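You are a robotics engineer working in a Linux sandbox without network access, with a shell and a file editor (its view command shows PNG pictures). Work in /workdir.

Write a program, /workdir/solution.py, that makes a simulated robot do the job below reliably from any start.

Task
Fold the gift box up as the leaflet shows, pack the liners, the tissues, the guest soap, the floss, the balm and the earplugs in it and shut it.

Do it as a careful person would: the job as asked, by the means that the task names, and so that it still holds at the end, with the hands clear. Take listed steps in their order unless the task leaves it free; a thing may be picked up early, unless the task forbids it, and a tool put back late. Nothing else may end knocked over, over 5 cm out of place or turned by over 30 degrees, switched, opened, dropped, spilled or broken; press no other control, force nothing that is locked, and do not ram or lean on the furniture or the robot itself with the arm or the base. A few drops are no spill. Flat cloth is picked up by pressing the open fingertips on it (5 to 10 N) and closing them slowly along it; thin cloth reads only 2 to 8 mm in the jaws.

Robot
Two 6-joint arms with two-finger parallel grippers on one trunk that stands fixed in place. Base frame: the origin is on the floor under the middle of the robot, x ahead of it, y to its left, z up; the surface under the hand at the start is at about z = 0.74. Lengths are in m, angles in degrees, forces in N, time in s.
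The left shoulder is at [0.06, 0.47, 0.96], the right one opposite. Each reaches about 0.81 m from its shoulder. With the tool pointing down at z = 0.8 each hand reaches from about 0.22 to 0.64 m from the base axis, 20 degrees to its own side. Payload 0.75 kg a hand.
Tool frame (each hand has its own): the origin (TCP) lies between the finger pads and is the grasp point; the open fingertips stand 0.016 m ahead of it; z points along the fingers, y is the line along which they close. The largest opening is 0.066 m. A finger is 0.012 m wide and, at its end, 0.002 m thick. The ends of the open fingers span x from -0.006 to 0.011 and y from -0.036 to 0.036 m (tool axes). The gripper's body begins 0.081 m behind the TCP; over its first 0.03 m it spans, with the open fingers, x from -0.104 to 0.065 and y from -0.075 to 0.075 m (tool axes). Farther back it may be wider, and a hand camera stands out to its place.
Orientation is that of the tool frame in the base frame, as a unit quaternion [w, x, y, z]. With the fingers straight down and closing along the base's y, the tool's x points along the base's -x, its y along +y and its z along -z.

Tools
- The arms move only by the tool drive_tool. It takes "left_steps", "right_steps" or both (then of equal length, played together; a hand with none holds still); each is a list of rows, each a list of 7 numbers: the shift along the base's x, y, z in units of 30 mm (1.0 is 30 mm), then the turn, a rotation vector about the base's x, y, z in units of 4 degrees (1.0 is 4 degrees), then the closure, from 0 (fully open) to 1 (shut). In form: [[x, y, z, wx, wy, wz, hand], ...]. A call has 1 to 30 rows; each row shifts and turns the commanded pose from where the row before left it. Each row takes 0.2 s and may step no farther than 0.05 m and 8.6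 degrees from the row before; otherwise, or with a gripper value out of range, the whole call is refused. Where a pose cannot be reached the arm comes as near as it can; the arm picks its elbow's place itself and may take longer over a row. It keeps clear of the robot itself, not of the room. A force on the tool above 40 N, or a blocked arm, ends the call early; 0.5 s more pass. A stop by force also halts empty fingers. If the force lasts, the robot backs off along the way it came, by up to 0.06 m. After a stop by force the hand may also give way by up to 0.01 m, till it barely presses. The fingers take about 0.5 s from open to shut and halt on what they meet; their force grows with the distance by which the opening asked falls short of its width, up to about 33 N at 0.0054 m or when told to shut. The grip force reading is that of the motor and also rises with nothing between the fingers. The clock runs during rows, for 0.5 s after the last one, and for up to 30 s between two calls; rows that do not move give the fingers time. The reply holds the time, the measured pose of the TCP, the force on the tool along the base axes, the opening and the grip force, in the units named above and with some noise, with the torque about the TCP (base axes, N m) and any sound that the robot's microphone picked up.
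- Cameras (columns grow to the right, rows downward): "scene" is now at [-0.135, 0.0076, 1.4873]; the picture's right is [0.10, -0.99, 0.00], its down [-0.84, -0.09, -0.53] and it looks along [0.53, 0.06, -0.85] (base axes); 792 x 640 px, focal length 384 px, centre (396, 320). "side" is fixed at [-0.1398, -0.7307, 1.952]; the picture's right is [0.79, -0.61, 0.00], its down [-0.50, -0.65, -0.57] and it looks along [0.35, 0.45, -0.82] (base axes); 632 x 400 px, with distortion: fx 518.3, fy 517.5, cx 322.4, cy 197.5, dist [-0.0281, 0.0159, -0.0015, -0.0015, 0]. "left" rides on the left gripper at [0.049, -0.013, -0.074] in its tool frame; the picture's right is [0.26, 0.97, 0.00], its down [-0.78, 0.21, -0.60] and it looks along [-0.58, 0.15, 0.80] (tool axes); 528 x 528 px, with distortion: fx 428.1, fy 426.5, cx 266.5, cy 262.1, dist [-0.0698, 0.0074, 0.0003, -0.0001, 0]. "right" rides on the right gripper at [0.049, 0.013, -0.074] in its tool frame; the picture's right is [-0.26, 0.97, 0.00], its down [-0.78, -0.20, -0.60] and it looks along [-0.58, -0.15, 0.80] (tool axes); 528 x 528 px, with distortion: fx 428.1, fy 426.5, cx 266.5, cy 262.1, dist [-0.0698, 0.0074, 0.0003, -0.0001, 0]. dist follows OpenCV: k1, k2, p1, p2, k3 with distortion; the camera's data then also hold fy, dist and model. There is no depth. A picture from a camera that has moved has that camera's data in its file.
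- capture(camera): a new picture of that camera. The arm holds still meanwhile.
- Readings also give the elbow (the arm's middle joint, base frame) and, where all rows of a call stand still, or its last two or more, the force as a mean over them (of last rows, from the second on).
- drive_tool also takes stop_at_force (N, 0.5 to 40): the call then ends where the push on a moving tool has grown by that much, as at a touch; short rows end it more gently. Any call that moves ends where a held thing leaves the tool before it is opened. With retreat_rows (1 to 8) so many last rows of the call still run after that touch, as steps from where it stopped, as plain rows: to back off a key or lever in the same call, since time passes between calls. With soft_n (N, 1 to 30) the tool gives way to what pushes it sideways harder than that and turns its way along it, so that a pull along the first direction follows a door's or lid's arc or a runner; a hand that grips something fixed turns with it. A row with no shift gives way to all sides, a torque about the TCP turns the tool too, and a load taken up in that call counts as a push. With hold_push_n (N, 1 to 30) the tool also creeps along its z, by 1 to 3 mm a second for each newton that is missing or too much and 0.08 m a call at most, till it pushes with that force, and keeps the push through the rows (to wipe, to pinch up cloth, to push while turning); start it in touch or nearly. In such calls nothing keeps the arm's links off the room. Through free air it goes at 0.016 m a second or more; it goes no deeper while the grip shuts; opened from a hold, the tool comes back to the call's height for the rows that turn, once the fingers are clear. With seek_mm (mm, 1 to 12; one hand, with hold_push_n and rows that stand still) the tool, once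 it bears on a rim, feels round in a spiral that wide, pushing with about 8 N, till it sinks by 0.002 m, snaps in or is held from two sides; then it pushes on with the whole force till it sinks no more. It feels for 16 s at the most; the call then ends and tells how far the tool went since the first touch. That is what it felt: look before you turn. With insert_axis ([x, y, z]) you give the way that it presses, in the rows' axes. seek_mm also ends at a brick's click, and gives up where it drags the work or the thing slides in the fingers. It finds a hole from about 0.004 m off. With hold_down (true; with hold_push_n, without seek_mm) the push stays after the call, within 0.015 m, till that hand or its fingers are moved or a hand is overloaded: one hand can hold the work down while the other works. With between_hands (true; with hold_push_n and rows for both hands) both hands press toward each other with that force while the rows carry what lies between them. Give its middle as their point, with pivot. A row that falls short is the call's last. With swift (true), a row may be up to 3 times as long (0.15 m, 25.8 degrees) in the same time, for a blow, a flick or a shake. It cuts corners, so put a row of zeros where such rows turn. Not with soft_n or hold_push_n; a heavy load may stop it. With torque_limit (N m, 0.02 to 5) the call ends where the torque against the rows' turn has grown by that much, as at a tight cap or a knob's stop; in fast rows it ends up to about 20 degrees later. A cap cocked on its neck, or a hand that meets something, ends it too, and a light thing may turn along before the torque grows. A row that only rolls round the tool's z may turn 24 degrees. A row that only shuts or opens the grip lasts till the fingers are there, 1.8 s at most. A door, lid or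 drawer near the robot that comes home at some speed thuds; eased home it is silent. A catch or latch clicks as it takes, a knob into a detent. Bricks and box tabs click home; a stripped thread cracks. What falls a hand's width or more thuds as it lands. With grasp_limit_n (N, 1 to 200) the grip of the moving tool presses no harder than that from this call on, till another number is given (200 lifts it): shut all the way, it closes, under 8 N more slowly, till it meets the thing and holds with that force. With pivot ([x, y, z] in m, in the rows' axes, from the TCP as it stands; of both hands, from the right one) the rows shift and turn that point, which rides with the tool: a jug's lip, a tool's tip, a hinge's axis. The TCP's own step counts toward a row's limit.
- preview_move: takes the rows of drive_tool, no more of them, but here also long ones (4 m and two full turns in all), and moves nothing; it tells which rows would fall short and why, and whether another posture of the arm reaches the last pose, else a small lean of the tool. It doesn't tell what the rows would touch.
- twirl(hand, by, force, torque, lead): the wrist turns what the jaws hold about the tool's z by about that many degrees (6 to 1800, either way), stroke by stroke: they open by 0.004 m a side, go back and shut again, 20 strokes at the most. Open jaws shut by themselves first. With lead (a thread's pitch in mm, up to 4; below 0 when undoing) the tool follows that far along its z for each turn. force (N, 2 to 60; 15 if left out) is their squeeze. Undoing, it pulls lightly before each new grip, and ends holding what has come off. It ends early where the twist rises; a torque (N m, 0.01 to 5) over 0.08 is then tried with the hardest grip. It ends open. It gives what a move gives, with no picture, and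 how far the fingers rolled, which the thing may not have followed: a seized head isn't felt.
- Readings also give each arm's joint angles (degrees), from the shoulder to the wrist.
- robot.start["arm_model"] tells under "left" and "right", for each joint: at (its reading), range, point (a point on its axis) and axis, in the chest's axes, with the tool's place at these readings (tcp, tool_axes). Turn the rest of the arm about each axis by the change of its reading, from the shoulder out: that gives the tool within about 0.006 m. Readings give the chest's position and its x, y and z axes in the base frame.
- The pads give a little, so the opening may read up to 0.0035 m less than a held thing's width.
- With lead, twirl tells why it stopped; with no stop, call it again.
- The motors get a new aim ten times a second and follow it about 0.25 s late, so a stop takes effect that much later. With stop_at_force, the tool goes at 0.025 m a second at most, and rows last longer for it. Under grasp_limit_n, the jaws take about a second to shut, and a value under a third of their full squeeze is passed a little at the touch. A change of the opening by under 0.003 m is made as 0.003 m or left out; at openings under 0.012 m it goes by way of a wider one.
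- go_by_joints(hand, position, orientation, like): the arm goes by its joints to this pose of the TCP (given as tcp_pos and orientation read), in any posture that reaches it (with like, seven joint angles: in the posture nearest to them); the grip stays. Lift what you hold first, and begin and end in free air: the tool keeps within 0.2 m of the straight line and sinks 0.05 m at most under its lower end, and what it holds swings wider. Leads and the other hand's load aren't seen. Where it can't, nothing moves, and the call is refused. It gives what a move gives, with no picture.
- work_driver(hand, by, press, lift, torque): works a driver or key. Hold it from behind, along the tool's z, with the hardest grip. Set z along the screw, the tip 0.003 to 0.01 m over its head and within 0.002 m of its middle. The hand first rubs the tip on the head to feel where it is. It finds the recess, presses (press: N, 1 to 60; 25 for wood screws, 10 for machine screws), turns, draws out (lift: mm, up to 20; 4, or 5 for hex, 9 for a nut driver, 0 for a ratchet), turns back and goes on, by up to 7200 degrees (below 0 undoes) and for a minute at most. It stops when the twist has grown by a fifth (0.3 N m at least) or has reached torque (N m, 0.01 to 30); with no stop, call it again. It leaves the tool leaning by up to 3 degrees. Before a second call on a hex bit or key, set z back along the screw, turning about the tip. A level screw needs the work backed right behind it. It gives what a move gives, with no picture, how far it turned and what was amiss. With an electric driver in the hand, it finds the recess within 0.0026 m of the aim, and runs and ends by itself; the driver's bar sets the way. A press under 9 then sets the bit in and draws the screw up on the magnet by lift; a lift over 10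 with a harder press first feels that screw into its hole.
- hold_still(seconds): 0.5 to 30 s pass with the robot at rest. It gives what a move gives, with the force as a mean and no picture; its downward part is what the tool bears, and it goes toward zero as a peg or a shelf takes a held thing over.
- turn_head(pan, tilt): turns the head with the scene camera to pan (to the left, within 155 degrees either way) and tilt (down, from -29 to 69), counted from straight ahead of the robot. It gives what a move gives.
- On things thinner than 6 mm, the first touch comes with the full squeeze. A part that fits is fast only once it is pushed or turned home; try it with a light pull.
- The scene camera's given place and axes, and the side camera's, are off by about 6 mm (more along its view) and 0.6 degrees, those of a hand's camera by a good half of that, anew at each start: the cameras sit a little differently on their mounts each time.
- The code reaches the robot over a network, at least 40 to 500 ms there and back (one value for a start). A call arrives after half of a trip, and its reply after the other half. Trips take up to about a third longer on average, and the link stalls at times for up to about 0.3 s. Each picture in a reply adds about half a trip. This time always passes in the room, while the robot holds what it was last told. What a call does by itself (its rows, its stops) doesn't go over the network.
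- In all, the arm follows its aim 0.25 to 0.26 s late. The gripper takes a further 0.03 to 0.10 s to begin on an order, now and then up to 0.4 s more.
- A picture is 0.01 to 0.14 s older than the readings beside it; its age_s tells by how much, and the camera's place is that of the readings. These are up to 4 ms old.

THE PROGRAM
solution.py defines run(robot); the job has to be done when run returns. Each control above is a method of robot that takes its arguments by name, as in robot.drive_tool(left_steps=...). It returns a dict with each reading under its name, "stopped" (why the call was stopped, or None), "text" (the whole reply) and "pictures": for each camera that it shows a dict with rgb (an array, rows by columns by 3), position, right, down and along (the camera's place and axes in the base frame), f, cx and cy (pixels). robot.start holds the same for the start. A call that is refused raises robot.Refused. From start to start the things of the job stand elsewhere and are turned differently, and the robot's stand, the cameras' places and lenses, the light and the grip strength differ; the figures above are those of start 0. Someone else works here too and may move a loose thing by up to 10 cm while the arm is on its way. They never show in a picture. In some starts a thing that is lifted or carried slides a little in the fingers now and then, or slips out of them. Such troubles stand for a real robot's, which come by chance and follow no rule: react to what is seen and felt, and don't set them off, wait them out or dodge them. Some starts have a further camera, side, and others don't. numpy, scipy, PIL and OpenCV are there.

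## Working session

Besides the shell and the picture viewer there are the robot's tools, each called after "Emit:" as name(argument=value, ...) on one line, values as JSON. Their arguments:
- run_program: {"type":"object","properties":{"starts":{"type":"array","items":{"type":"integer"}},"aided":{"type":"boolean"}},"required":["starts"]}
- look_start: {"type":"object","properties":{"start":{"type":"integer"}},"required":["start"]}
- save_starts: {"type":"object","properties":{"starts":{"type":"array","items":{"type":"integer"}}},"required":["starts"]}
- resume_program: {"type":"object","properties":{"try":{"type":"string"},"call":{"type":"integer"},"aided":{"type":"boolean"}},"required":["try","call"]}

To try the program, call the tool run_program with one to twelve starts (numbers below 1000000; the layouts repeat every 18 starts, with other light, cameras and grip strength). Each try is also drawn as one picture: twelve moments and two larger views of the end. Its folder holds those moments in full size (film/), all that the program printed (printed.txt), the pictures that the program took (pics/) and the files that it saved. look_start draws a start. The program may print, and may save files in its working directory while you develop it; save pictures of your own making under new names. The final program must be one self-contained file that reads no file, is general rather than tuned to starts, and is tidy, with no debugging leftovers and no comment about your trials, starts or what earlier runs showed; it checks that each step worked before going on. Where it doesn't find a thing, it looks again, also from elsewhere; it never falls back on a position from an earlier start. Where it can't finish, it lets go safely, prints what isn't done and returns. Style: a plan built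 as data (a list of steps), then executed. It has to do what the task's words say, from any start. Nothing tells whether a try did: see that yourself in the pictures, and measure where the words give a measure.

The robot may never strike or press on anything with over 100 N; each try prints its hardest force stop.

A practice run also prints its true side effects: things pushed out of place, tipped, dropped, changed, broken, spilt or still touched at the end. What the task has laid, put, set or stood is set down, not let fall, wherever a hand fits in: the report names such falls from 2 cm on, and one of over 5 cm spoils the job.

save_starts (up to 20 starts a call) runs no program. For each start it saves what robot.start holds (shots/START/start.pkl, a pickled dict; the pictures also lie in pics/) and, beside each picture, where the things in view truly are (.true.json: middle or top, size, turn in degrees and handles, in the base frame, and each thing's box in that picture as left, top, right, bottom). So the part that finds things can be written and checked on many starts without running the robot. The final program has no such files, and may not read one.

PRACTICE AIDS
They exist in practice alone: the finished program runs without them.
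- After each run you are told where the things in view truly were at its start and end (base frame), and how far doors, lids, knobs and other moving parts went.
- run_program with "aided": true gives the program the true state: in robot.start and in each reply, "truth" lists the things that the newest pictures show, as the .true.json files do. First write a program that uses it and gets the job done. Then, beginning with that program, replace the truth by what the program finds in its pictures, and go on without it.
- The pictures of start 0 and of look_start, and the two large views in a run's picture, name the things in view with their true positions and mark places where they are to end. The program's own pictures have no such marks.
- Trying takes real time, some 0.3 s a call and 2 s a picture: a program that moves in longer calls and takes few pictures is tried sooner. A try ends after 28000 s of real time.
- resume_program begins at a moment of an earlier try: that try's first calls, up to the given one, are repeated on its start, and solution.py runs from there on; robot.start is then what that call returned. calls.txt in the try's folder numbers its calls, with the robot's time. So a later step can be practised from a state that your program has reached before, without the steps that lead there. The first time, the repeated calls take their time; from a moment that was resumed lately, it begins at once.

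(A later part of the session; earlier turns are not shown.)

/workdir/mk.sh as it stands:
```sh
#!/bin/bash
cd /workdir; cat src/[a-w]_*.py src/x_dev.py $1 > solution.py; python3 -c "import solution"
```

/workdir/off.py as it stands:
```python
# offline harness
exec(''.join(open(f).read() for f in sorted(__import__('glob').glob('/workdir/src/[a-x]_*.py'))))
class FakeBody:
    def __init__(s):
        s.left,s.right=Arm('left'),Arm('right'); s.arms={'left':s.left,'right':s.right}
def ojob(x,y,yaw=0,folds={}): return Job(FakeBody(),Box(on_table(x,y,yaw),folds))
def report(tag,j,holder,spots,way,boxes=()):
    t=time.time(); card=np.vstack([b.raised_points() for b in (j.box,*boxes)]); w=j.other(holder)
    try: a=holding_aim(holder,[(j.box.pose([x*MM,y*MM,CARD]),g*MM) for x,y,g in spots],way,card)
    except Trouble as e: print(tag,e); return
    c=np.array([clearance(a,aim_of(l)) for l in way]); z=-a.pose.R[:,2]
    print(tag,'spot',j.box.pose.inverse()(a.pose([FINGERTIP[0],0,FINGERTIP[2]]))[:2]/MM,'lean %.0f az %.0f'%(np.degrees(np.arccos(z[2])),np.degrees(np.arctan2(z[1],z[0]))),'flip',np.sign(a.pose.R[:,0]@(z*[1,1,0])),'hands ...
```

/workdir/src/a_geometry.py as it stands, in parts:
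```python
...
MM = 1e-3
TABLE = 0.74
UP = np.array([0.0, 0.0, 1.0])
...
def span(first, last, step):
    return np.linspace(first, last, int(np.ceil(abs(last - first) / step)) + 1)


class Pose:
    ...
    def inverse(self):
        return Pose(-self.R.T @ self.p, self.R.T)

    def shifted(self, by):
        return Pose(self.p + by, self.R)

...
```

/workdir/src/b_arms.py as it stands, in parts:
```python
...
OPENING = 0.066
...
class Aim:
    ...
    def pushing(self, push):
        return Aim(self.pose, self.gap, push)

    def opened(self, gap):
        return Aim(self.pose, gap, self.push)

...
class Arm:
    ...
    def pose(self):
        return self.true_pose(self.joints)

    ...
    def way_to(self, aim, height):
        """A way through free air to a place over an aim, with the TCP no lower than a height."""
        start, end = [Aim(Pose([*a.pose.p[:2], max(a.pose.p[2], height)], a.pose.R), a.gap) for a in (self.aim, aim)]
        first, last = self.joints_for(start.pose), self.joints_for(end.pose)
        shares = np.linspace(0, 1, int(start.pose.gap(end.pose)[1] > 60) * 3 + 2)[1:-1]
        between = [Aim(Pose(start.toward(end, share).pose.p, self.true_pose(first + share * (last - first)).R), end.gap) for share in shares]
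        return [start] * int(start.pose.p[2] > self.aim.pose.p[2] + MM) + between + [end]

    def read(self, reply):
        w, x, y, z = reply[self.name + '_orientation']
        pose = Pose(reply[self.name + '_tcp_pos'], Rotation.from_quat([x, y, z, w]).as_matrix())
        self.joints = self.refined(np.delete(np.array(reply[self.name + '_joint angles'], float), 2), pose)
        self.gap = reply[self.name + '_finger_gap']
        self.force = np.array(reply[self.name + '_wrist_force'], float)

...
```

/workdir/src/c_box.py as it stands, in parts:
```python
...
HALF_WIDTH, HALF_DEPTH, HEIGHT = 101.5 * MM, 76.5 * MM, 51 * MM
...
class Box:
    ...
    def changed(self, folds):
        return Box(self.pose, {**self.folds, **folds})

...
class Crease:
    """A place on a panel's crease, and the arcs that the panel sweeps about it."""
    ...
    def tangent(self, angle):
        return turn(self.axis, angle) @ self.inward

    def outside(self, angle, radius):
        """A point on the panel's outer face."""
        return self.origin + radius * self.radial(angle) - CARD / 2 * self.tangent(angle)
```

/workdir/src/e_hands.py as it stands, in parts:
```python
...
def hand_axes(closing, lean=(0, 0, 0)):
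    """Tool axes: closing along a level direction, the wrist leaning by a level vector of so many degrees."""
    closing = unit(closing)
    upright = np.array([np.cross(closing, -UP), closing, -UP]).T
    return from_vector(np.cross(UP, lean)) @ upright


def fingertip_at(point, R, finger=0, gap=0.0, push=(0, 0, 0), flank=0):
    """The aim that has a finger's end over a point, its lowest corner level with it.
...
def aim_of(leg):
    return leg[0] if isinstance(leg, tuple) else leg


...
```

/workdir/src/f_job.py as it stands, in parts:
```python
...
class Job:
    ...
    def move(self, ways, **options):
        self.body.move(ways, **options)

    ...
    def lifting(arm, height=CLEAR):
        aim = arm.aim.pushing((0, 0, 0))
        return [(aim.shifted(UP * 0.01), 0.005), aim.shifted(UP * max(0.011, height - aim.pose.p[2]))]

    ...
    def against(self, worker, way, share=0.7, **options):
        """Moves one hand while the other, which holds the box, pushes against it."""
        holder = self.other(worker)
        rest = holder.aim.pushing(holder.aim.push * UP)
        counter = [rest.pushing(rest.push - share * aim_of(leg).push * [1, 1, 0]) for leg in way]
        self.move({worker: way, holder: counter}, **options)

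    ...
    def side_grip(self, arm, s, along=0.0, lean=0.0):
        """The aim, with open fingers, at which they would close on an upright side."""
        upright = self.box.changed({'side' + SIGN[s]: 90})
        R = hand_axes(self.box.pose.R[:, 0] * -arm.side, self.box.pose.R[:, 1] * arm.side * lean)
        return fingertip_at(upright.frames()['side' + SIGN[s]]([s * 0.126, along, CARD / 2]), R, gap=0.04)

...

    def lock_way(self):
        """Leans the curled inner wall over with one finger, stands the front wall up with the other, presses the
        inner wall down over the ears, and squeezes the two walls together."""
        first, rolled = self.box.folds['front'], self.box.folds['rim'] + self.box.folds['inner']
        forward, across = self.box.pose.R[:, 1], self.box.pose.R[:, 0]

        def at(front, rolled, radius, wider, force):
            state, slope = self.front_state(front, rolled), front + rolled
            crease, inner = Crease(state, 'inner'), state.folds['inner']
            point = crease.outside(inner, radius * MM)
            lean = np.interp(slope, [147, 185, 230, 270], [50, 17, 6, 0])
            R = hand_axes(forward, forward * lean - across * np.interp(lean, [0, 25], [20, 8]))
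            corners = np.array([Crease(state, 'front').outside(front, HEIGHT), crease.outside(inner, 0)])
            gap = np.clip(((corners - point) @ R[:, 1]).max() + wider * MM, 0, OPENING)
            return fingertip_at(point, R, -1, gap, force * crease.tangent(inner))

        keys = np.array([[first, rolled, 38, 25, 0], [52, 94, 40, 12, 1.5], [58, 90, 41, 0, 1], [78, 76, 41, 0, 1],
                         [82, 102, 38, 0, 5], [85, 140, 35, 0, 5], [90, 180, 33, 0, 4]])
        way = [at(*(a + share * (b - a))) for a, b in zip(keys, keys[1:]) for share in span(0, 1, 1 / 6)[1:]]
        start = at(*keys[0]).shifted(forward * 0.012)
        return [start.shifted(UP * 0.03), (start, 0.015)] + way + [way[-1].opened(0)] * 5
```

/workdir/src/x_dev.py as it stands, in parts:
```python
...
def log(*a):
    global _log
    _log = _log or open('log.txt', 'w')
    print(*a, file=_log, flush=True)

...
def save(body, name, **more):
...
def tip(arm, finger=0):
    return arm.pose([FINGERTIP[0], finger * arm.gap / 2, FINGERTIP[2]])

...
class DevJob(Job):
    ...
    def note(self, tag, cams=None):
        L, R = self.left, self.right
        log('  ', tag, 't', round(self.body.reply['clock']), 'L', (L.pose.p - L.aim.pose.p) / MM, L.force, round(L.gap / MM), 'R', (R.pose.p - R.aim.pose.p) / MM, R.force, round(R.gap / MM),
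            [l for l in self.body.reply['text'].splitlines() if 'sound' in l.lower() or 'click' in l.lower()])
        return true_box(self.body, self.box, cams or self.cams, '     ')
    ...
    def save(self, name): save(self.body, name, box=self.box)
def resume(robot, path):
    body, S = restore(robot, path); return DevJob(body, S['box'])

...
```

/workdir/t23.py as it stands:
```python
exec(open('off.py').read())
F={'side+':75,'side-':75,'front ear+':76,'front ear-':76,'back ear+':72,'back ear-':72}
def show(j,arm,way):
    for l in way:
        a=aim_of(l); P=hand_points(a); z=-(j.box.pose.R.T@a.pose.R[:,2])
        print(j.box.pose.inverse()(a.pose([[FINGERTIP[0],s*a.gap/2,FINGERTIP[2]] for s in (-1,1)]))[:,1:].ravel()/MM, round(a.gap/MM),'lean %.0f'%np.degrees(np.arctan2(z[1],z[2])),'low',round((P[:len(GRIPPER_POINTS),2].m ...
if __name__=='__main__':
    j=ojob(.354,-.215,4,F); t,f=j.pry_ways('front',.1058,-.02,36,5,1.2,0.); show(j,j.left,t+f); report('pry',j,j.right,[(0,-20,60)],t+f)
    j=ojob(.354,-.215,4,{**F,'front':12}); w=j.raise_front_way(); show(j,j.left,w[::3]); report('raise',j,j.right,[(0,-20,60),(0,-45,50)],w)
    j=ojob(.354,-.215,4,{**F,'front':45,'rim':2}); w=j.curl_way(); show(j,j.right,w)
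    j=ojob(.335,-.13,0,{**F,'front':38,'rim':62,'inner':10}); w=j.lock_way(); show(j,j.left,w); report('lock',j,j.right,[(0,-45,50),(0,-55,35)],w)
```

Emit:
resume_program(try="043_start16", call=288, aided=true)

```text
start 16: the program ran to its end; ended at 890 s after 15 calls; force stops 0; side effects: care box front is still touched; care box inner is still touched; care box right side is still touched; picture: runs/044_start16/film.png
truly, at the start (base frame, m): gift box middle [0.339, -0.138, 0.741], turned -178.0 degrees; liners middle [0.446, 0.136, 0.757], turned -178.0 degrees; gift box inside top [0.339, -0.139, 0.743], turned -178.0 degrees; tissues middle [0.365, 0.212, 0.757], turned -174.0 degrees; guest soap middle [0.444, 0.214, 0.754], turned 178.0 degrees; floss middle [0.29, 0.132, 0.752], turned 87.0 degrees; balm middle [0.368, 0.134, 0.753], turned 102.0 degrees; earplugs middle [0.288, 0.21, 0.756], turned -176.0 degrees; gift box front wall middle [0.336, -0.036, 0.741], turned to -0.0 degrees (shut 90.0, open 0.0); gift box wall top middle [0.336, -0.008, 0.741], turned to -0.0 degrees (shut 90.0, open 0.0); gift box inner wall middle [0.335, 0.02, 0.741], turned to -0.0 degrees (shut 90.0, open 0.0); gift box left front ear middle [0.463, -0.032, 0.741], turned to -0.0 degrees (shut 90.0, open 0.0); goods tray middle [0.367, 0.173, 0.746], turned 92.0 degrees; gift box right front ear middle [0.21, -0.039, 0.741], turned to -0.0 degrees (shut 90.0, open 0.0); gift box left side middle [0.466, -0.134, 0.741], turned to 0.0 degrees (shut 90.0, open 0.0); gift box right side middle [0.213, -0.141, 0.741], turned to 0.0 degrees (shut 90.0, open 0.0)
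truly, at the end (base frame, m): gift box middle [0.344, -0.133, 0.741], turned -176.0 degrees; liners middle [0.446, 0.136, 0.757], turned -178.0 degrees; gift box inside top [0.344, -0.135, 0.743], turned -176.0 degrees; tissues middle [0.365, 0.212, 0.757], turned -174.0 degrees; guest soap middle [0.444, 0.214, 0.754], turned 178.0 degrees; floss middle [0.29, 0.132, 0.752], turned 87.0 degrees; balm middle [0.368, 0.134, 0.753], turned 102.0 degrees; earplugs middle [0.288, 0.21, 0.756], turned -176.0 degrees; gift box wall top middle [0.338, -0.06, 0.794], turned to 33.9 degrees (shut 90.0, open 0.0); gift box inner wall middle [0.339, -0.067, 0.773], turned to 131.6 degrees (shut 90.0, open 0.0); gift box front wall middle [0.338, -0.057, 0.767], turned to 90.6 degrees (shut 90.0, open 0.0); gift box right side middle [0.243, -0.141, 0.767], turned to 90.4 degrees (shut 90.0, open 0.0); gift box right back ear middle [0.275, -0.223, 0.766], turned to 66.7 degrees (shut 90.0, open 0.0); gift box right front ear middle [0.266, -0.066, 0.766], turned to 90.1 degrees (shut 90.0, open 0.0); gift box left front ear middle [0.41, -0.055, 0.767], turned to 90.0 degrees (shut 90.0, open 0.0); gift box back wall middle [0.352, -0.235, 0.741], turned to 0.0 degrees (shut 90.0, open 0.0)
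truly, parts that move: gift box front wall turns from 90 (shut) to 0 (open) degrees: -0 at the start, -0 to 90.6 on the way, 90.6 at the end; gift box wall top turns from 90 (shut) to 0 (open) degrees: -0 at the start, -0 to 33.9 on the way, 33.9 at the end; gift box inner wall turns from 90 (shut) to 0 (open) degrees: -0 at the start, -0 to 136.2 on the way, 131.6 at the end; gift box left front ear turns from 90 (shut) to 0 (open) degrees: -0 at the start, -0 to 90 on the way, 90 at the end; gift box right front ear turns from 90 (shut) to 0 (open) degrees: -0 at the start, -0 to 96.3 on the way, 90.1 at the end; gift box left side turns from 90 (shut) to 0 (open) degrees: 0 at the start, 0 to 89.9 on the way, 89.7 at the end; gift box right side turns from 90 (shut) to 0 (open) degrees: 0 at the start, 0 to 90.6 on the way, 90.4 at the end; gift box back wall turns from 90 (shut) to 0 (open) degrees: 0.2 at the start, 0 to 0.2 on the way, 0 at the end
```

```bash
cd /workdir && ./lg
```

```text
   back t 871 L [-1.2  3.1 -1.3] [  7.  -15.6  -1.6] 35 R [ 3.4 -1.   0.4] [-5.  -3.6 21.2] 40 []
      call 290 box [ 339.9 -134.2] 3.5 tilt 0 {'inner': 104.5, 'front': 85.5, 'back ear+': 76.2, 'front ear+': 88.9, 'front ear-': 88.8, 'back ear-': 66.7, 'side+': 83.9}
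   pinched side t 877 L [-1.4  3.8 -0.5] [  5.  -12.8  -0.9] 35 R [-0.8 -1.6  2.7] [-4.3 -4.3  9.2] 2 []
      call 293 box [ 339.3 -134.2] 3.2 tilt 0 {'rim': 9.7, 'inner': 103.9, 'front': 84.8, 'back ear+': 76.2, 'side+': 89.9, 'front ear+': 89.3, 'front ear-': 88.7}
   let go t 879 L [-1.4  3.9 -0.2] [  3.8 -10.   -1.1] 35 R [0.9 1.  1.4] [-1.2 -0.2 -6.1] 40 []
      call 295 box [ 339.7 -133.9] 3.3 tilt 0 {'rim': 9.7, 'inner': 103.7, 'front': 84.5, 'front ear+': 89.3, 'front ear-': 88.7, 'side+': 89.6, 'back ear+': 76.2, 'side-': 83.3}
   pinched side t 884 L [0.1 4.9 0.5] [ 4.9 -8.4 -1.2] 36 R [ 0.3 -0.8  1.2] [-2.6 -3.   8. ] 2 []
      call 297 box [ 343.3 -132.7] 4.7 tilt 0 {'rim': 9.0, 'inner': 103.1, 'front': 84.7, 'side-': 90.6, 'back ear-': 66.7, 'front ear+': 89.2, 'front ear-': 89.4}
saved sides at call 297
   87,140 t 885 L [ 1.  4. -0.] [-5.  12.4  5.6] 27 R [ 0.3 -0.7  1.2] [-2.4 -1.9  8. ] 2 []
      call 299 box [ 344.  -133.1] 4.5 tilt 0 {'rim': 11.1, 'inner': 127.1, 'front': 87.4, 'side-': 90.3, 'back ear-': 66.7, 'front ear-': 89.5, 'front ear+': 89.4, 'side+': 89.0}
   CLOSE hands/deck [ 6 25] at [4 0] of 6
   180 t 887 L [ 1.3 -0.5  9.1] [-5.3 12.   7.7] 16 R [ 0.3 -0.7  1.2] [-2.6 -1.5  8.2] 2 []
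      call 301 box [ 344.  -133.2] 4.5 tilt 0 {'rim': 21.7, 'inner': 135.9, 'front': 90.6, 'side-': 90.3, 'back ear-': 66.7, 'front ear-': 90.1, 'front ear+': 89.9}
   CLOSE hands/deck [ 6 25] at [0 0] of 5
   pinch t 889 L [1.6 0.3 8.8] [ 0.2 -4.6 10.8] 13 R [ 0.4 -0.7  1.2] [-1.2 -1.1  5.2] 2 []
      call 303 box [ 344.  -133.3] 4.4 tilt 0 {'rim': 33.1, 'inner': 131.9, 'front': 90.6, 'side-': 90.4, 'back ear-': 66.7, 'front ear-': 90.1, 'front ear+': 90.0}
saved pinched at call 303
```

```bash
cd /workdir && python3 - <<'E'
s=open('src/f_job.py').read()
a=s.index("    def lock_way(self):")
new='''    def lock_way(self):
        """Leans the curled inner wall over with one finger, stands the front wall up with the other, presses the
        inner wall down over the ears, and squeezes the two walls together."""
        first = [self.box.folds[name] for name in ('front', 'rim', 'inner')]
        forward, across = self.box.pose.R[:, 1], self.box.pose.R[:, 0]

        def at(front, rim, inner, radius, wider, force, down):
            state = self.box.changed({'front': front, 'rim': rim, 'inner': inner})
            crease = Crease(state, 'inner')
            point = crease.outside(inner, radius * MM)
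            lean = np.interp(front + rim + inner, [147, 185, 230, 270], [50, 17, 6, 0])
            R = hand_axes(forward, forward * lean - across * np.interp(lean, [0, 25], [20, 8]))
            corners = np.array([Crease(state, 'front').outside(front, HEIGHT), crease.outside(inner, 0)])
            gap = np.clip(((corners - point) @ R[:, 1]).max() + wider * MM, 0, OPENING)
            return fingertip_at(point, R, -1, gap, (force * crease.tangent(inner) @ UP - down) * UP)

        keys = np.array([[*first, 38, 25, 0, 0], [52, 6, 86, 40, 12, 1.5, 0], [58, 6, 82, 42, 0, 1, 0], [80, 4, 66, 45, 0, 0, 0],
                         [84, 8, 94, 45, 0, 4, 0], [88, 12, 125, 45, 0, 6, 2], [90, 35, 130, 45, 0, 6, 8], [90, 75, 105, 45, 0, 6, 12]])
        way = [at(*(a + share * (b - a))) for a, b in zip(keys, keys[1:]) for share in span(0, 1, 1 / 6)[1:]]
        start = at(*keys[0]).shifted(forward * 0.012)
        return [start.shifted(UP * 0.03), (start, 0.015)] + way + [way[-1].opened(0)] * 5
'''
open('src/f_job.py','w').write(s[:a]+new)
E
cat > exp.py <<'E'
def run(robot):
    j=resume(robot,'042_start16/C'); L,R=j.left,j.right
    j.cams=('scene',); j.box=j.box.changed({'front':28,'inner':59,'rim':3})
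    w=j.lock_way()
    j.move({L:L.way_to(aim_of(w[0]),TABLE+.1)})
    def n(t):
        j.note(t); log('      tipA',j.box.pose.inverse()(tip(L,-1))/MM)
    j.against(L,w[:20]); n('80')
    j.against(L,w[20:26]); n('102'); j.save('half')
    j.against(L,w[26:32]); n('137')
    j.against(L,w[32:38]); n('165')
    j.against(L,w[38:]); n('pinch'); log(j.body.reply['text'][:200])
    j.move({L:[L.aim]*15}); n('wait')
    j.save('pinched')
E
./mk.sh exp.py
```

```text
(no output)
```

Emit:
resume_program(try="042_start16", call=284, aided=true)

```text
start 16: the program ran to its end; ended at 879 s after 13 calls; force stops 0; side effects: care box is still touched; care box front is still touched; care box inner is still touched; picture: runs/045_start16/film.png
truly, at the start (base frame, m): gift box middle [0.339, -0.138, 0.741], turned -178.0 degrees; liners middle [0.446, 0.136, 0.757], turned -178.0 degrees; gift box inside top [0.339, -0.139, 0.743], turned -178.0 degrees; tissues middle [0.365, 0.212, 0.757], turned -174.0 degrees; guest soap middle [0.444, 0.214, 0.754], turned 178.0 degrees; floss middle [0.29, 0.132, 0.752], turned 87.0 degrees; balm middle [0.368, 0.134, 0.753], turned 102.0 degrees; earplugs middle [0.288, 0.21, 0.756], turned -176.0 degrees; gift box front wall middle [0.336, -0.036, 0.741], turned to -0.0 degrees (shut 90.0, open 0.0); gift box wall top middle [0.336, -0.008, 0.741], turned to -0.0 degrees (shut 90.0, open 0.0); gift box inner wall middle [0.335, 0.02, 0.741], turned to -0.0 degrees (shut 90.0, open 0.0); gift box left front ear middle [0.463, -0.032, 0.741], turned to -0.0 degrees (shut 90.0, open 0.0); goods tray middle [0.367, 0.173, 0.746], turned 92.0 degrees; gift box right front ear middle [0.21, -0.039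, 0.741], turned to -0.0 degrees (shut 90.0, open 0.0); gift box left side middle [0.466, -0.134, 0.741], turned to 0.0 degrees (shut 90.0, open 0.0); gift box right side middle [0.213, -0.141, 0.741], turned to 0.0 degrees (shut 90.0, open 0.0)
truly, at the end (base frame, m): gift box middle [0.34, -0.135, 0.741], turned -176.0 degrees; liners middle [0.446, 0.136, 0.757], turned -178.0 degrees; gift box inside top [0.341, -0.137, 0.743], turned -176.0 degrees; tissues middle [0.365, 0.212, 0.757], turned -174.0 degrees; guest soap middle [0.444, 0.214, 0.754], turned 178.0 degrees; floss middle [0.29, 0.132, 0.752], turned 87.0 degrees; balm middle [0.368, 0.134, 0.753], turned 102.0 degrees; earplugs middle [0.288, 0.21, 0.756], turned -176.0 degrees; gift box wall top middle [0.336, -0.062, 0.793], turned to 55.4 degrees (shut 90.0, open 0.0); gift box inner wall middle [0.336, -0.065, 0.771], turned to 122.8 degrees (shut 90.0, open 0.0); gift box front wall middle [0.336, -0.059, 0.767], turned to 90.6 degrees (shut 90.0, open 0.0); gift box back wall middle [0.347, -0.237, 0.741], turned to 0.2 degrees (shut 90.0, open 0.0); gift box left back ear middle [0.421, -0.21, 0.768], turned to 76.1 degrees (shut 90.0, open 0.0); gift box left front ear middle [0.409, -0.058, 0.768], turned to 90.0 degrees (shut 90.0, open 0.0); gift box right front ear middle [0.263, -0.067, 0.768], turned to 90.0 degrees (shut 90.0, open 0.0); gift box right back ear middle [0.269, -0.224, 0.767], turned to 66.7 degrees (shut 90.0, open 0.0)
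truly, parts that move: gift box front wall turns from 90 (shut) to 0 (open) degrees: -0 at the start, -0 to 90.6 on the way, 90.6 at the end; gift box wall top turns from 90 (shut) to 0 (open) degrees: -0 at the start, -0 to 55.4 on the way, 55.4 at the end; gift box inner wall turns from 90 (shut) to 0 (open) degrees: -0 at the start, -0 to 123.9 on the way, 122.8 at the end; gift box left front ear turns from 90 (shut) to 0 (open) degrees: -0 at the start, -0 to 91.5 on the way, 90 at the end; gift box right front ear turns from 90 (shut) to 0 (open) degrees: -0 at the start, -0 to 91.5 on the way, 90 at the end; gift box left side turns from 90 (shut) to 0 (open) degrees: 0 at the start, 0 to 88.1 on the way, 85.9 at the end; gift box right side turns from 90 (shut) to 0 (open) degrees: 0 at the start, 0 to 84.7 on the way, 84.7 at the end; gift box back wall turns from 90 (shut) to 0 (open) degrees: 0.2 at the start, 0.2 to 0.2 on the way, 0.2 at the end
```

```bash
cd /workdir && ./lg
```

```text
   80 t 864 L [-2.   4.  -2.5] [-4.5 12.3  5.8] 47 R [ 3.2 -1.3  0.5] [-8.  -4.9 20.2] 40 []
      call 287 box [ 339.9 -134.2] 3.5 tilt 0 {'inner': 60.7, 'rim': 3.6, 'front': 84.8, 'back ear+': 76.2, 'front ear+': 88.8, 'back ear-': 66.7, 'front ear-': 88.3, 'side+': 84.0}
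      tipA [-1.7 52.2 78.7]
   102 t 867 L [-1.2  2.5 -0.7] [-5.7 11.8  5.4] 47 R [ 3.3 -1.3  0.4] [-7.3 -4.5 20.6] 40 []
      call 289 box [ 339.9 -134. ] 3.6 tilt 0 {'inner': 89.3, 'rim': 7.7, 'front': 89.0, 'back ear+': 76.2, 'front ear+': 89.5, 'front ear-': 91.5, 'back ear-': 66.7}
      tipA [-1.  38.7 55.2]
saved half at call 289
   137 t 869 L [-0.1  1.9 11.4] [-5.  13.1 19.4] 35 R [ 3.6 -1.6  0.2] [-6.2 -5.5 21.2] 40 []
      call 291 box [ 339.9 -134.5] 3.6 tilt 0 {'rim': 10.4, 'inner': 110.1, 'front': 90.6, 'back ear+': 76.2, 'front ear+': 91.5, 'front ear-': 90.7, 'back ear-': 66.7, 'side+': 83.8}
      tipA [ 0.1 45.  40.3]
   165 t 871 L [ 1.  -2.6 20.7] [-10.4  25.   26.6] 27 R [ 3.8 -1.8  0.2] [-5.  -4.8 20.8] 40 []
      call 293 box [ 339.9 -134.9] 3.7 tilt 0 {'rim': 16.1, 'inner': 116.5, 'front': 90.5, 'back ear+': 76.2, 'front ear+': 90.7, 'front ear-': 90.6, 'back ear-': 66.7, 'side+': 84.1}
      tipA [ 1.1 51.7 36.7]
   pinch t 874 L [ 1.5 -3.7 24.7] [-2.3  6.4 29.7] 19 R [ 4.3 -2.   0.4] [-6.4 -3.9 22.7] 40 []
      call 295 box [ 340.2 -134.8] 3.8 tilt 0 {'rim': 25.3, 'inner': 123.9, 'front': 90.5, 'back ear+': 76.1, 'front ear+': 90.2, 'front ear-': 90.2, 'back ear-': 66.7}
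      tipA [ 1.6 59.9 35. ]
clock: 874.3
left_tcp_pos: [0.334, -0.0604, 0.7911]
left_orientation: [0.14, -0.066, 0.988, -0.021]
left_wrist_force: [-2.3, 6.4, 29.7]
left_mean force: [-8.83, 19.71, 28.78]
left_moment: [0.46, 0.08,
   wait t 879 L [ 1.5  0.5 19.4] [-4.4  8.6 29.9] 8 R [ 4.6 -2.2  0.4] [-4.2 -5.4 23.1] 40 []
      call 297 box [ 340.4 -135.1] 3.6 tilt 0 {'rim': 54.8, 'inner': 122.9, 'front': 90.6, 'back ear+': 76.1, 'front ear+': 90.0, 'front ear-': 90.0, 'back ear-': 66.7}
      tipA [ 1.8 69.7 29.6]
saved pinched at call 297
```

```bash
cd /workdir && cat > exp.py <<'E'
def run(robot):
    j=resume(robot,'045_start16/pinched'); L,R=j.left,j.right
    j.cams=('scene',)
    def n(t):
        j.note(t); log('      tipA',j.box.pose.inverse()(tip(L,-1))/MM, j.body.reply['text'].splitlines()[-1])
    for k in range(3):
        j.move({L:[L.aim]*20}); n('wait')
    j.save('pinched')
    a=L.aim.shifted(UP*(L.pose.p-L.aim.pose.p)).pushing((0,0,0))
    j.move({L:[a]*3+[a.opened(.02)]*4}); n('20')
    j.move({L:[a.opened(.04)]*4}); n('40')
E
./mk.sh exp.py
```

```text
(no output)
```

Emit:
resume_program(try="045_start16", call=297, aided=true)

```text
start 16: the program ran to its end; ended at 898 s after 10 calls; force stops 0; side effects: care box is still touched; care box inner is still touched; picture: runs/046_start16/film.png
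truly, at the start (base frame, m): gift box middle [0.339, -0.138, 0.741], turned -178.0 degrees; liners middle [0.446, 0.136, 0.757], turned -178.0 degrees; gift box inside top [0.339, -0.139, 0.743], turned -178.0 degrees; tissues middle [0.365, 0.212, 0.757], turned -174.0 degrees; guest soap middle [0.444, 0.214, 0.754], turned 178.0 degrees; floss middle [0.29, 0.132, 0.752], turned 87.0 degrees; balm middle [0.368, 0.134, 0.753], turned 102.0 degrees; earplugs middle [0.288, 0.21, 0.756], turned -176.0 degrees; gift box front wall middle [0.336, -0.036, 0.741], turned to -0.0 degrees (shut 90.0, open 0.0); gift box wall top middle [0.336, -0.008, 0.741], turned to -0.0 degrees (shut 90.0, open 0.0); gift box inner wall middle [0.335, 0.02, 0.741], turned to -0.0 degrees (shut 90.0, open 0.0); gift box left front ear middle [0.463, -0.032, 0.741], turned to -0.0 degrees (shut 90.0, open 0.0); goods tray middle [0.367, 0.173, 0.746], turned 92.0 degrees; gift box right front ear middle [0.21, -0.039, 0.741], turned to -0.0 degrees (shut 90.0, open 0.0); gift box left side middle [0.466, -0.134, 0.741], turned to 0.0 degrees (shut 90.0, open 0.0); gift box right side middle [0.213, -0.141, 0.741], turned to 0.0 degrees (shut 90.0, open 0.0)
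truly, at the end (base frame, m): gift box middle [0.341, -0.135, 0.741], turned -176.0 degrees; liners middle [0.446, 0.136, 0.757], turned -178.0 degrees; gift box inside top [0.341, -0.137, 0.743], turned -176.0 degrees; tissues middle [0.365, 0.212, 0.757], turned -174.0 degrees; guest soap middle [0.444, 0.214, 0.754], turned 178.0 degrees; floss middle [0.29, 0.132, 0.752], turned 87.0 degrees; balm middle [0.368, 0.134, 0.753], turned 102.0 degrees; earplugs middle [0.288, 0.21, 0.756], turned -176.0 degrees; gift box wall top middle [0.336, -0.056, 0.794], turned to 41.5 degrees (shut 90.0, open 0.0); gift box inner wall middle [0.337, -0.077, 0.781], turned to 92.7 degrees (shut 90.0, open 0.0); gift box front wall middle [0.336, -0.056, 0.767], turned to 84.8 degrees (shut 90.0, open 0.0); gift box back wall middle [0.348, -0.237, 0.742], turned to 0.2 degrees (shut 90.0, open 0.0); gift box left back ear middle [0.421, -0.21, 0.767], turned to 76.1 degrees (shut 90.0, open 0.0); gift box right front ear middle [0.263, -0.066, 0.768], turned to 89.1 degrees (shut 90.0, open 0.0); gift box left front ear middle [0.409, -0.057, 0.768], turned to 89.1 degrees (shut 90.0, open 0.0); gift box right back ear middle [0.27, -0.224, 0.767], turned to 66.7 degrees (shut 90.0, open 0.0)
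truly, parts that move: gift box front wall turns from 90 (shut) to 0 (open) degrees: -0 at the start, -0 to 90.6 on the way, 84.8 at the end; gift box wall top turns from 90 (shut) to 0 (open) degrees: -0 at the start, -0 to 59.5 on the way, 41.5 at the end; gift box inner wall turns from 90 (shut) to 0 (open) degrees: -0 at the start, -0 to 123.9 on the way, 92.7 at the end; gift box left front ear turns from 90 (shut) to 0 (open) degrees: -0 at the start, -0 to 91.5 on the way, 89.1 at the end; gift box right front ear turns from 90 (shut) to 0 (open) degrees: -0 at the start, -0 to 91.5 on the way, 89.1 at the end; gift box left side turns from 90 (shut) to 0 (open) degrees: 0 at the start, 0 to 88.1 on the way, 87.5 at the end; gift box right side turns from 90 (shut) to 0 (open) degrees: 0 at the start, 0 to 84.7 on the way, 84.7 at the end; gift box back wall turns from 90 (shut) to 0 (open) degrees: 0.2 at the start, 0.2 to 0.2 on the way, 0.2 at the end
```

```bash
cd /workdir && ./lg
```

```text
   wait t 884 L [ 1.6  0.8 18.8] [-4.2  9.2 30.6] 8 R [ 4.6 -2.3  0.2] [-5.  -6.5 21.1] 40 []
      call 299 box [ 340.8 -135.1] 3.6 tilt 0 {'rim': 59.1, 'inner': 120.3, 'front': 90.5, 'back ear+': 76.1, 'front ear+': 90.0, 'front ear-': 90.0, 'back ear-': 66.7}
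      tipA [ 1.9 70.2 29. ] head pan, tilt: [7.7, 62.0]
   wait t 888 L [ 1.8  0.7 18.8] [-4.6  9.4 31. ] 8 R [ 4.8 -2.5  0.2] [-4.1 -6.6 21.7] 40 []
      call 301 box [ 340.8 -135.3] 3.6 tilt 0 {'rim': 59.4, 'inner': 120.0, 'front': 90.5, 'back ear+': 76.1, 'front ear+': 90.0, 'front ear-': 90.0, 'back ear-': 66.7}
      tipA [ 2.1 70.1 29. ] head pan, tilt: [7.7, 62.0]
   wait t 893 L [ 2.3  0.5 18.8] [-3.6  9.5 30. ] 8 R [ 4.9 -2.6  0.2] [-4.3 -5.9 22.5] 40 []
      call 303 box [ 341.  -135.8] 3.5 tilt 0 {'rim': 59.5, 'inner': 119.9, 'front': 90.5, 'back ear+': 76.1, 'front ear+': 90.0, 'front ear-': 90.0, 'back ear-': 66.7}
      tipA [ 2.6 69.8 29. ] head pan, tilt: [7.7, 62.0]
saved pinched at call 303
   20 t 896 L [-1.4 -0.3  5.1] [ 3.  -1.8 -6. ] 20 R [ 4.6 -1.9  0.5] [-4.7 -4.3 20.6] 40 []
      call 305 box [ 341.1 -135.1] 3.9 tilt 0 {'rim': 48.7, 'inner': 108.4, 'front': 88.7, 'back ear+': 76.1, 'front ear-': 89.5, 'front ear+': 89.5, 'back ear-': 66.7}
      tipA [-1.4 62.8 34.1] head pan, tilt: [7.7, 62.0]
   40 t 898 L [-2.5 -1.3  8.4] [  5.2 -12.7  -2.6] 40 R [ 4.7 -1.9  0.5] [-3.9 -3.9 20.8] 40 []
      call 307 box [ 341.1 -135. ] 3.8 tilt 0 {'rim': 41.5, 'inner': 92.8, 'front': 84.8, 'back ear+': 76.1, 'front ear-': 89.1, 'front ear+': 89.1, 'back ear-': 66.7}
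      tipA [-2.5 51.7 37.7] head pan, tilt: [7.7, 62.0]
```

```bash
cd /workdir && python3 - <<'E'
s=open('src/f_job.py').read()
s=s.replace('''            corners = np.array([Crease(state, 'front').outside(front, HEIGHT), crease.outside(inner, 0)])
            gap = np.clip(((corners - point) @ R[:, 1]).max() + wider * MM, 0, OPENING)
''','''            wall = Crease(state, 'front')
            normal = -wall.tangent(front)
            gap = np.clip((wall.outside(front, 0) - point) @ normal / (R[:, 1] @ normal) + wider * MM, 0, OPENING)
''')
s=s.replace('''[[*first, 38, 25, 0, 0], [52, 6, 86, 40, 12, 1.5, 0], [58, 6, 82, 42, 0, 1, 0], [80, 4, 66, 45, 0, 0, 0],
                         [84, 8, 94, 45, 0, 4, 0], [88, 12, 125, 45, 0, 6, 2], [90, 35, 130, 45, 0, 6, 8], [90, 75, 105, 45, 0, 6, 12]])''',
'''[[*first, 38, 25, 0, 0], [52, 6, 86, 40, 12, 1.5, 0], [58, 6, 82, 42, 0, 1, 0], [83, 4, 62, 48, 0, 0, 0],
                         [86, 8, 94, 47, 0, 4, 0], [88, 12, 125, 46, 0, 6, 0], [90, 35, 130, 45, 0, 6, 4], [90, 75, 105, 44, 0, 6, 8]])''')
open('src/f_job.py','w').write(s)
E
cat > t25.py <<'E'
exec(open('t23.py').read().split("if __name__")[0])
j=ojob(.339,-.134,3,{**F,'front':28,'rim':3,'inner':59}); w=j.lock_way(); show(j,j.left,w[:45:2])
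E
python3 t25.py
```

```text
[140.   97.  178.9  50.8] 61 lean 50 low 76 deck 76 True [ 49.5  28.4 116.1 116.7  24.4 -56.9]
[119.9  70.6 158.4  24.9] 60 lean 50 low 50 deck 72 True [ 51.3  34.3 111.8 122.5  24.3 -61.6]
[103.3  74.4 140.8  29.9] 58 lean 50 low 54 deck 73 True [ 52.8  35.1 108.4 119.6  22.3 -57.1]
[ 87.   73.8 123.3  30.8] 56 lean 50 low 54 deck 74 True [ 54.1  36.7 104.8 117.1  20.6 -53.4]
[ 78.2  72.6 112.8  31.6] 54 lean 50 low 54 deck 75 True [ 54.8  37.7 102.7 115.5  19.7 -51. ]
[ 75.8  73.7 108.4  35. ] 51 lean 50 low 56 deck 75 True [ 55.1  37.7 102.  114.   19.3 -49.3]
[ 73.3  74.8 104.1  38.3] 48 lean 50 low 58 deck 76 True [ 55.3  37.8 101.3 112.6  18.9 -47.6]
[67.4 77.6 98.5 40.6] 48 lean 50 low 61 deck 76 True [ 55.7  38.  100.  110.3  18.2 -44.9]
[57.8 81.2 92.  41.3] 53 lean 50 low 64 deck 78 True [ 56.3  38.6  97.9 105.4  17.1 -39.3]
[47.7 83.7 85.7 40.7] 57 lean 49 low 67 deck 79 True [ 57.   39.3  95.5  97.8  15.7 -31.2]
[39.5 79.8 82.4 40.5] 58 lean 43 low 78 deck 81 True [58.4 40.  90.2 57.8 14.4  9.2]
[35.  69.6 81.8 41.3] 55 lean 32 low 96 deck 82 True [60.6 42.6 80.1 14.7 26.2 52.3]
[32.9 59.2 81.1 41.8] 51 lean 20 low 102 deck 80 True [63.5 47.2 68.4 -2.2 41.9 67.8]
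[33.4 49.2 80.2 37. ] 48 lean 15 low 96 deck 76 True [65.2 50.4 62.6 -8.6 48.6 72.8]
[36.1 40.  79.5 31. ] 44 lean 12 low 88 deck 72 True [ 66.1  52.7  59.5 -11.6  52.1  75. ]
[40.6 31.7 78.9 25.9] 39 lean 9 low 82 deck 68 True [ 67.   54.9  56.4 -14.3  55.7  76.7]
[45.8 25.3 78.6 21.9] 33 lean 6 low 77 deck 64 True [ 67.8  56.8  53.6 -16.5  59.1  77.9]
[50.8 20.6 78.3 18.5] 28 lean 5 low 73 deck 61 True [ 68.1  57.8  52.5 -17.7  60.6  78.6]
[56.6 17.  78.1 15.9] 22 lean 3 low 69 deck 59 True [ 68.5  58.6  51.5 -18.9  62.1  79.2]
[61.  14.8 78.  14.2] 17 lean 2 low 67 deck 57 True [ 68.7  59.2  50.8 -19.7  63.3  79.6]
[63.9 13.2 78.  12.9] 14 lean 1 low 66 deck 56 True [ 68.9  59.6  50.3 -20.2  64.1  79.8]
[67.  11.8 78.  11.7] 11 lean 0 low 64 deck 55 True [ 69.1  60.   49.9 -20.8  64.9  80.1]
[73.4 11.1 73.4 11.1] 0 lean 0 low 64 deck 54 True [ 69.1  60.2  49.7 -21.1  65.2  80.2]
```

```bash
cd /workdir && cat > exp.py <<'E'
def run(robot):
    j=resume(robot,'042_start16/C'); L,R=j.left,j.right
    j.cams=('scene',); j.box=j.box.changed({'front':28,'inner':59,'rim':3})
    w=j.lock_way()
    j.move({L:L.way_to(aim_of(w[0]),TABLE+.1)})
    def n(t):
        j.note(t); log('      tipA',j.box.pose.inverse()(tip(L,-1))/MM, j.body.reply['text'].splitlines()[-1])
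    j.against(L,w[:20]); n('80')
    j.against(L,w[20:26]); n('102')
    j.move({R:j.lifting(R,TABLE+.085)})
    for s in (-1,1):
        g=j.side_grip(R,s,-.035,15).shifted(j.box.pose.R[:,0]*-s*.002+UP*.004)
        j.move({R:R.way_to(g,TABLE+.085)+[(g,.015)]+[g.opened(0)]*6})
        j.move({R:[g]*3+[g.shifted(UP*.06)]}); j.note('let go')
    j.save('half')
    j.move({L:w[26:32]}); n('137')
    j.move({L:w[32:38]}); n('165')
    j.move({L:w[38:]}); n('pinch')
    j.move({L:[L.aim]*15}); n('wait')
    j.move({L:[L.aim]*15}); n('wait')
    j.save('pinched')
E
./mk.sh exp.py
```

```text
(no output)
```

Emit:
resume_program(try="042_start16", call=284, aided=true)

```text
start 16: the program ran to its end; ended at 898 s after 23 calls; force stops 0; side effects: care box front is still touched; care box roll is still touched; care box inner is still touched; picture: runs/047_start16/film.png
truly, at the start (base frame, m): gift box middle [0.339, -0.138, 0.741], turned -178.0 degrees; liners middle [0.446, 0.136, 0.757], turned -178.0 degrees; gift box inside top [0.339, -0.139, 0.743], turned -178.0 degrees; tissues middle [0.365, 0.212, 0.757], turned -174.0 degrees; guest soap middle [0.444, 0.214, 0.754], turned 178.0 degrees; floss middle [0.29, 0.132, 0.752], turned 87.0 degrees; balm middle [0.368, 0.134, 0.753], turned 102.0 degrees; earplugs middle [0.288, 0.21, 0.756], turned -176.0 degrees; gift box front wall middle [0.336, -0.036, 0.741], turned to -0.0 degrees (shut 90.0, open 0.0); gift box wall top middle [0.336, -0.008, 0.741], turned to -0.0 degrees (shut 90.0, open 0.0); gift box inner wall middle [0.335, 0.02, 0.741], turned to -0.0 degrees (shut 90.0, open 0.0); gift box left front ear middle [0.463, -0.032, 0.741], turned to -0.0 degrees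 (shut 90.0, open 0.0); goods tray middle [0.367, 0.173, 0.746], turned 92.0 degrees; gift box right front ear middle [0.21, -0.039, 0.741], turned to -0.0 degrees (shut 90.0, open 0.0); gift box left side middle [0.466, -0.134, 0.741], turned to 0.0 degrees (shut 90.0, open 0.0); gift box right side middle [0.213, -0.141, 0.741], turned to 0.0 degrees (shut 90.0, open 0.0)
truly, at the end (base frame, m): gift box middle [0.347, -0.18, 0.742], turned -177.0 degrees; liners middle [0.446, 0.136, 0.757], turned -178.0 degrees; gift box inside top [0.347, -0.182, 0.743], turned -177.0 degrees; tissues middle [0.365, 0.212, 0.757], turned -174.0 degrees; guest soap middle [0.444, 0.214, 0.754], turned 178.0 degrees; floss middle [0.29, 0.132, 0.752], turned 87.0 degrees; balm middle [0.368, 0.134, 0.753], turned 102.0 degrees; earplugs middle [0.288, 0.21, 0.756], turned -176.0 degrees; gift box inner wall middle [0.341, -0.074, 0.808], turned to 48.1 degrees (shut 90.0, open 0.0); gift box front wall middle [0.342, -0.087, 0.76], turned to 48.0 degrees (shut 90.0, open 0.0); gift box right front ear middle [0.267, -0.108, 0.769], turned to 81.6 degrees (shut 90.0, open 0.0); gift box left front ear middle [0.416, -0.1, 0.768], turned to 84.0 degrees (shut 90.0, open 0.0); gift box left side middle [0.45, -0.174, 0.767], turned to 86.6 degrees (shut 90.0, open 0.0); gift box left back ear middle [0.428, -0.256, 0.768], turned to 76.0 degrees (shut 90.0, open 0.0); gift box right side middle [0.243, -0.187, 0.767], turned to 83.8 degrees (shut 90.0, open 0.0); gift box back wall middle [0.353, -0.282, 0.742], turned to -0.1 degrees (shut 90.0, open 0.0)
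truly, parts that move: gift box front wall turns from 90 (shut) to 0 (open) degrees: -0 at the start, -0 to 79 on the way, 48 at the end; gift box wall top turns from 90 (shut) to 0 (open) degrees: -0 at the start, -0 to -0 on the way, -0 at the end; gift box inner wall turns from 90 (shut) to 0 (open) degrees: -0 at the start, -0 to 103.3 on the way, 48.1 at the end; gift box left front ear turns from 90 (shut) to 0 (open) degrees: -0 at the start, -0 to 87.8 on the way, 84 at the end; gift box right front ear turns from 90 (shut) to 0 (open) degrees: -0 at the start, -0 to 88.5 on the way, 81.6 at the end; gift box left side turns from 90 (shut) to 0 (open) degrees: 0 at the start, 0 to 90.1 on the way, 86.6 at the end; gift box right side turns from 90 (shut) to 0 (open) degrees: 0 at the start, 0 to 90.8 on the way, 83.8 at the end; gift box back wall turns from 90 (shut) to 0 (open) degrees: 0.2 at the start, -0.1 to 1.6 on the way, -0.1 at the end
```

```bash
cd /workdir && ./lg
```

```text
   80 t 864 L [-1.3  4.5 -2.3] [-6.6 13.1  8.1] 61 R [ 3.2 -1.3  0.5] [-7.5 -4.8 20.1] 40 []
      call 287 box [ 339.9 -134.2] 3.5 tilt 0 {'inner': 58.4, 'front': 79.0, 'back ear+': 76.2, 'front ear+': 87.8, 'back ear-': 66.7, 'front ear-': 86.8, 'side+': 83.8, 'side-': 78.4}
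      tipA [-1.  46.8 82.5] head pan, tilt: [7.7, 62.0]
   STOP stopped in row 6 (left hand): the held thing left the tool; the commanded pose is now the measured one
   102 t 869 L [ 3.7  5.4 -0.6] [-9.9 24.6  1.4] 48 R [ 3.3 -3.3  1.8] [ 7.2 -1.7  3.5] 40 []
      call 290 box [ 341.2 -138.3] 2.4 tilt 2 {'inner': 100.4, 'front': 75.1, 'back': 1.5, 'back ear+': 76.2, 'front ear+': 87.1, 'front ear-': 85.9, 'back ear-': 66.7, 'side+': 83.8}
      tipA [ 3.7 39.1 52.7] head pan, tilt: [7.7, 62.0]
   let go t 876 L [ 1.4 -2.3  3.6] [-1.7  3.5  1.4] 49 R [2.2 1.5 5.8] [-2.1 -1.1 -7.8] 40 []
      call 294 box [ 346.1 -174.4] 4.4 tilt 2 {'inner': 59.7, 'front': 45.5, 'front ear+': 82.1, 'side-': 85.9, 'front ear-': 82.9, 'back ear-': 66.6, 'side+': 83.5, 'back': 1.6}
   let go t 883 L [ 1.2 -3.2  3.5] [-0.8  2.7  1.4] 49 R [4.5 0.4 5.8] [-1.7 -1.1 -6.2] 40 []
      call 297 box [ 347.8 -177.2] 4.1 tilt 0 {'inner': 59.6, 'front': 45.2, 'side+': 87.8, 'front ear-': 82.3, 'front ear+': 84.7, 'back ear+': 76.1, 'side-': 85.4}
saved half at call 297
   137 t 885 L [ 0.6 -3.2  7.7] [-6.7 17.3  1.5] 35 R [5.  0.8 7.4] [-0.4  0.  -6.3] 40 []
      call 299 box [ 347.9 -184.8] 4.0 tilt 0 {'inner': 59.6, 'front': 40.4, 'front ear-': 81.0, 'front ear+': 83.8, 'side+': 87.8, 'back ear+': 76.1, 'side-': 85.3, 'back ear-': 66.5}
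      tipA [ 0.4 40.3 36. ] head pan, tilt: [7.7, 62.0]
   165 t 887 L [ 1.2 -3.8  8.6] [-6.8 17.1  4.2] 18 R [5.6 0.9 8.6] [ 1.7  0.2 -6.6] 40 []
      call 301 box [ 348.5 -183.2] 4.1 tilt 0 {'inner': 59.6, 'front': 38.6, 'front ear-': 80.4, 'front ear+': 83.4, 'side+': 87.8, 'back ear+': 76.1, 'side-': 85.3}
      tipA [ 1.  55.4 24.4] head pan, tilt: [7.7, 62.0]
   pinch t 890 L [ 1.9 -9.4 19. ] [ 1.5 -1.8 10.8] 12 R [6.1 1.5 9.6] [ 1.2  0.8 -4.4] 40 []
      call 303 box [ 347.1 -180.6] 3.4 tilt 0 {'inner': 49.2, 'front': 47.7, 'front ear-': 81.5, 'front ear+': 84.0, 'side+': 86.6, 'back ear+': 76.0, 'side-': 83.8}
      tipA [ 1.7 57.1 30.5] head pan, tilt: [7.7, 62.0]
   wait t 894 L [ 1.9 -9.5 19. ] [ 1.2 -2.2 10.5] 12 R [ 6.6  1.7 10.9] [ 3.3  2.2 -4.4] 40 []
      call 305 box [ 347.1 -180.6] 3.4 tilt 0 {'inner': 48.5, 'front': 47.8, 'front ear-': 81.5, 'front ear+': 84.0, 'side+': 86.6, 'back ear+': 76.0, 'side-': 83.8}
      tipA [ 1.6 57.2 30.5] head pan, tilt: [7.7, 62.0]
   wait t 898 L [ 1.9 -9.5 19.1] [ 0.5 -2.8 10.7] 12 R [ 6.8  1.7 12. ] [ 3.5  1.9 -3.3] 40 []
      call 307 box [ 347.1 -180.2] 3.4 tilt 0 {'inner': 48.1, 'front': 48.0, 'front ear-': 81.6, 'front ear+': 84.0, 'side+': 86.6, 'back ear+': 76.0, 'side-': 83.8}
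      tipA [ 1.7 57.2 30.6] head pan, tilt: [7.7, 62.0]
saved pinched at call 307
```

```bash
cd /workdir && python3 - <<'E'
s=open('src/f_job.py').read()
s=s.replace("def at(front, rim, inner, radius, wider, force, down):","def at(front, rim, inner, radius, wider, inward, down):")
s=s.replace("(force * crease.tangent(inner) @ UP - down) * UP)","-inward * forward - down * UP)")
a=s.index("        keys = np.array([[*first"); b=s.index("        way = [at(*(a + share")
s=s[:a]+'''        keys = np.array([[*first, 38, 22, 0, 0], [52, 6, 86, 40, 8, 1, 1], [58, 6, 82, 41, 0, 3, 0], [85, 3, 60, 42, -1, 6, 0],
                         [89, 8, 90, 42, 0, 2, 4], [90, 10, 108, 42, 0, 0, 6], [90, 25, 125, 42, 0, 0, 8], [90, 65, 115, 42, 0, 0, 10]])
'''+s[b:]
open('src/f_job.py','w').write(s)
E
cat > exp.py <<'E'
def run(robot):
    j=resume(robot,'042_start16/C'); L,R=j.left,j.right
    j.cams=('scene',); j.box=j.box.changed({'front':28,'inner':59,'rim':3})
    w=j.lock_way()
    j.move({L:L.way_to(aim_of(w[0]),TABLE+.1)})
    def n(t):
        j.note(t); log('      tipA',j.box.pose.inverse()(tip(L,-1))/MM, j.body.reply['text'].splitlines()[-1])
    j.against(L,w[:20]); n('80')
    j.against(L,w[20:32]); n('118'); j.save('over')
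    j.move({R:j.lifting(R,TABLE+.085)})
    for s in (-1,1):
        g=j.side_grip(R,s,-.035,15).shifted(j.box.pose.R[:,0]*-s*.002+UP*.004)
        j.move({R:R.way_to(g,TABLE+.085)+[(g,.015)]+[g.opened(0)]*6})
        j.move({R:[g]*3+[g.shifted(UP*.06)]}); j.note('let go')
    j.save('half')
    j.move({L:w[32:38]}); n('150')
    j.move({L:w[38:]}); n('pinch')
    j.move({L:[L.aim]*15}); n('wait')
    j.move({L:[L.aim]*15}); n('wait')
    j.save('pinched')
E
./mk.sh exp.py
```

```text
(no output)
```

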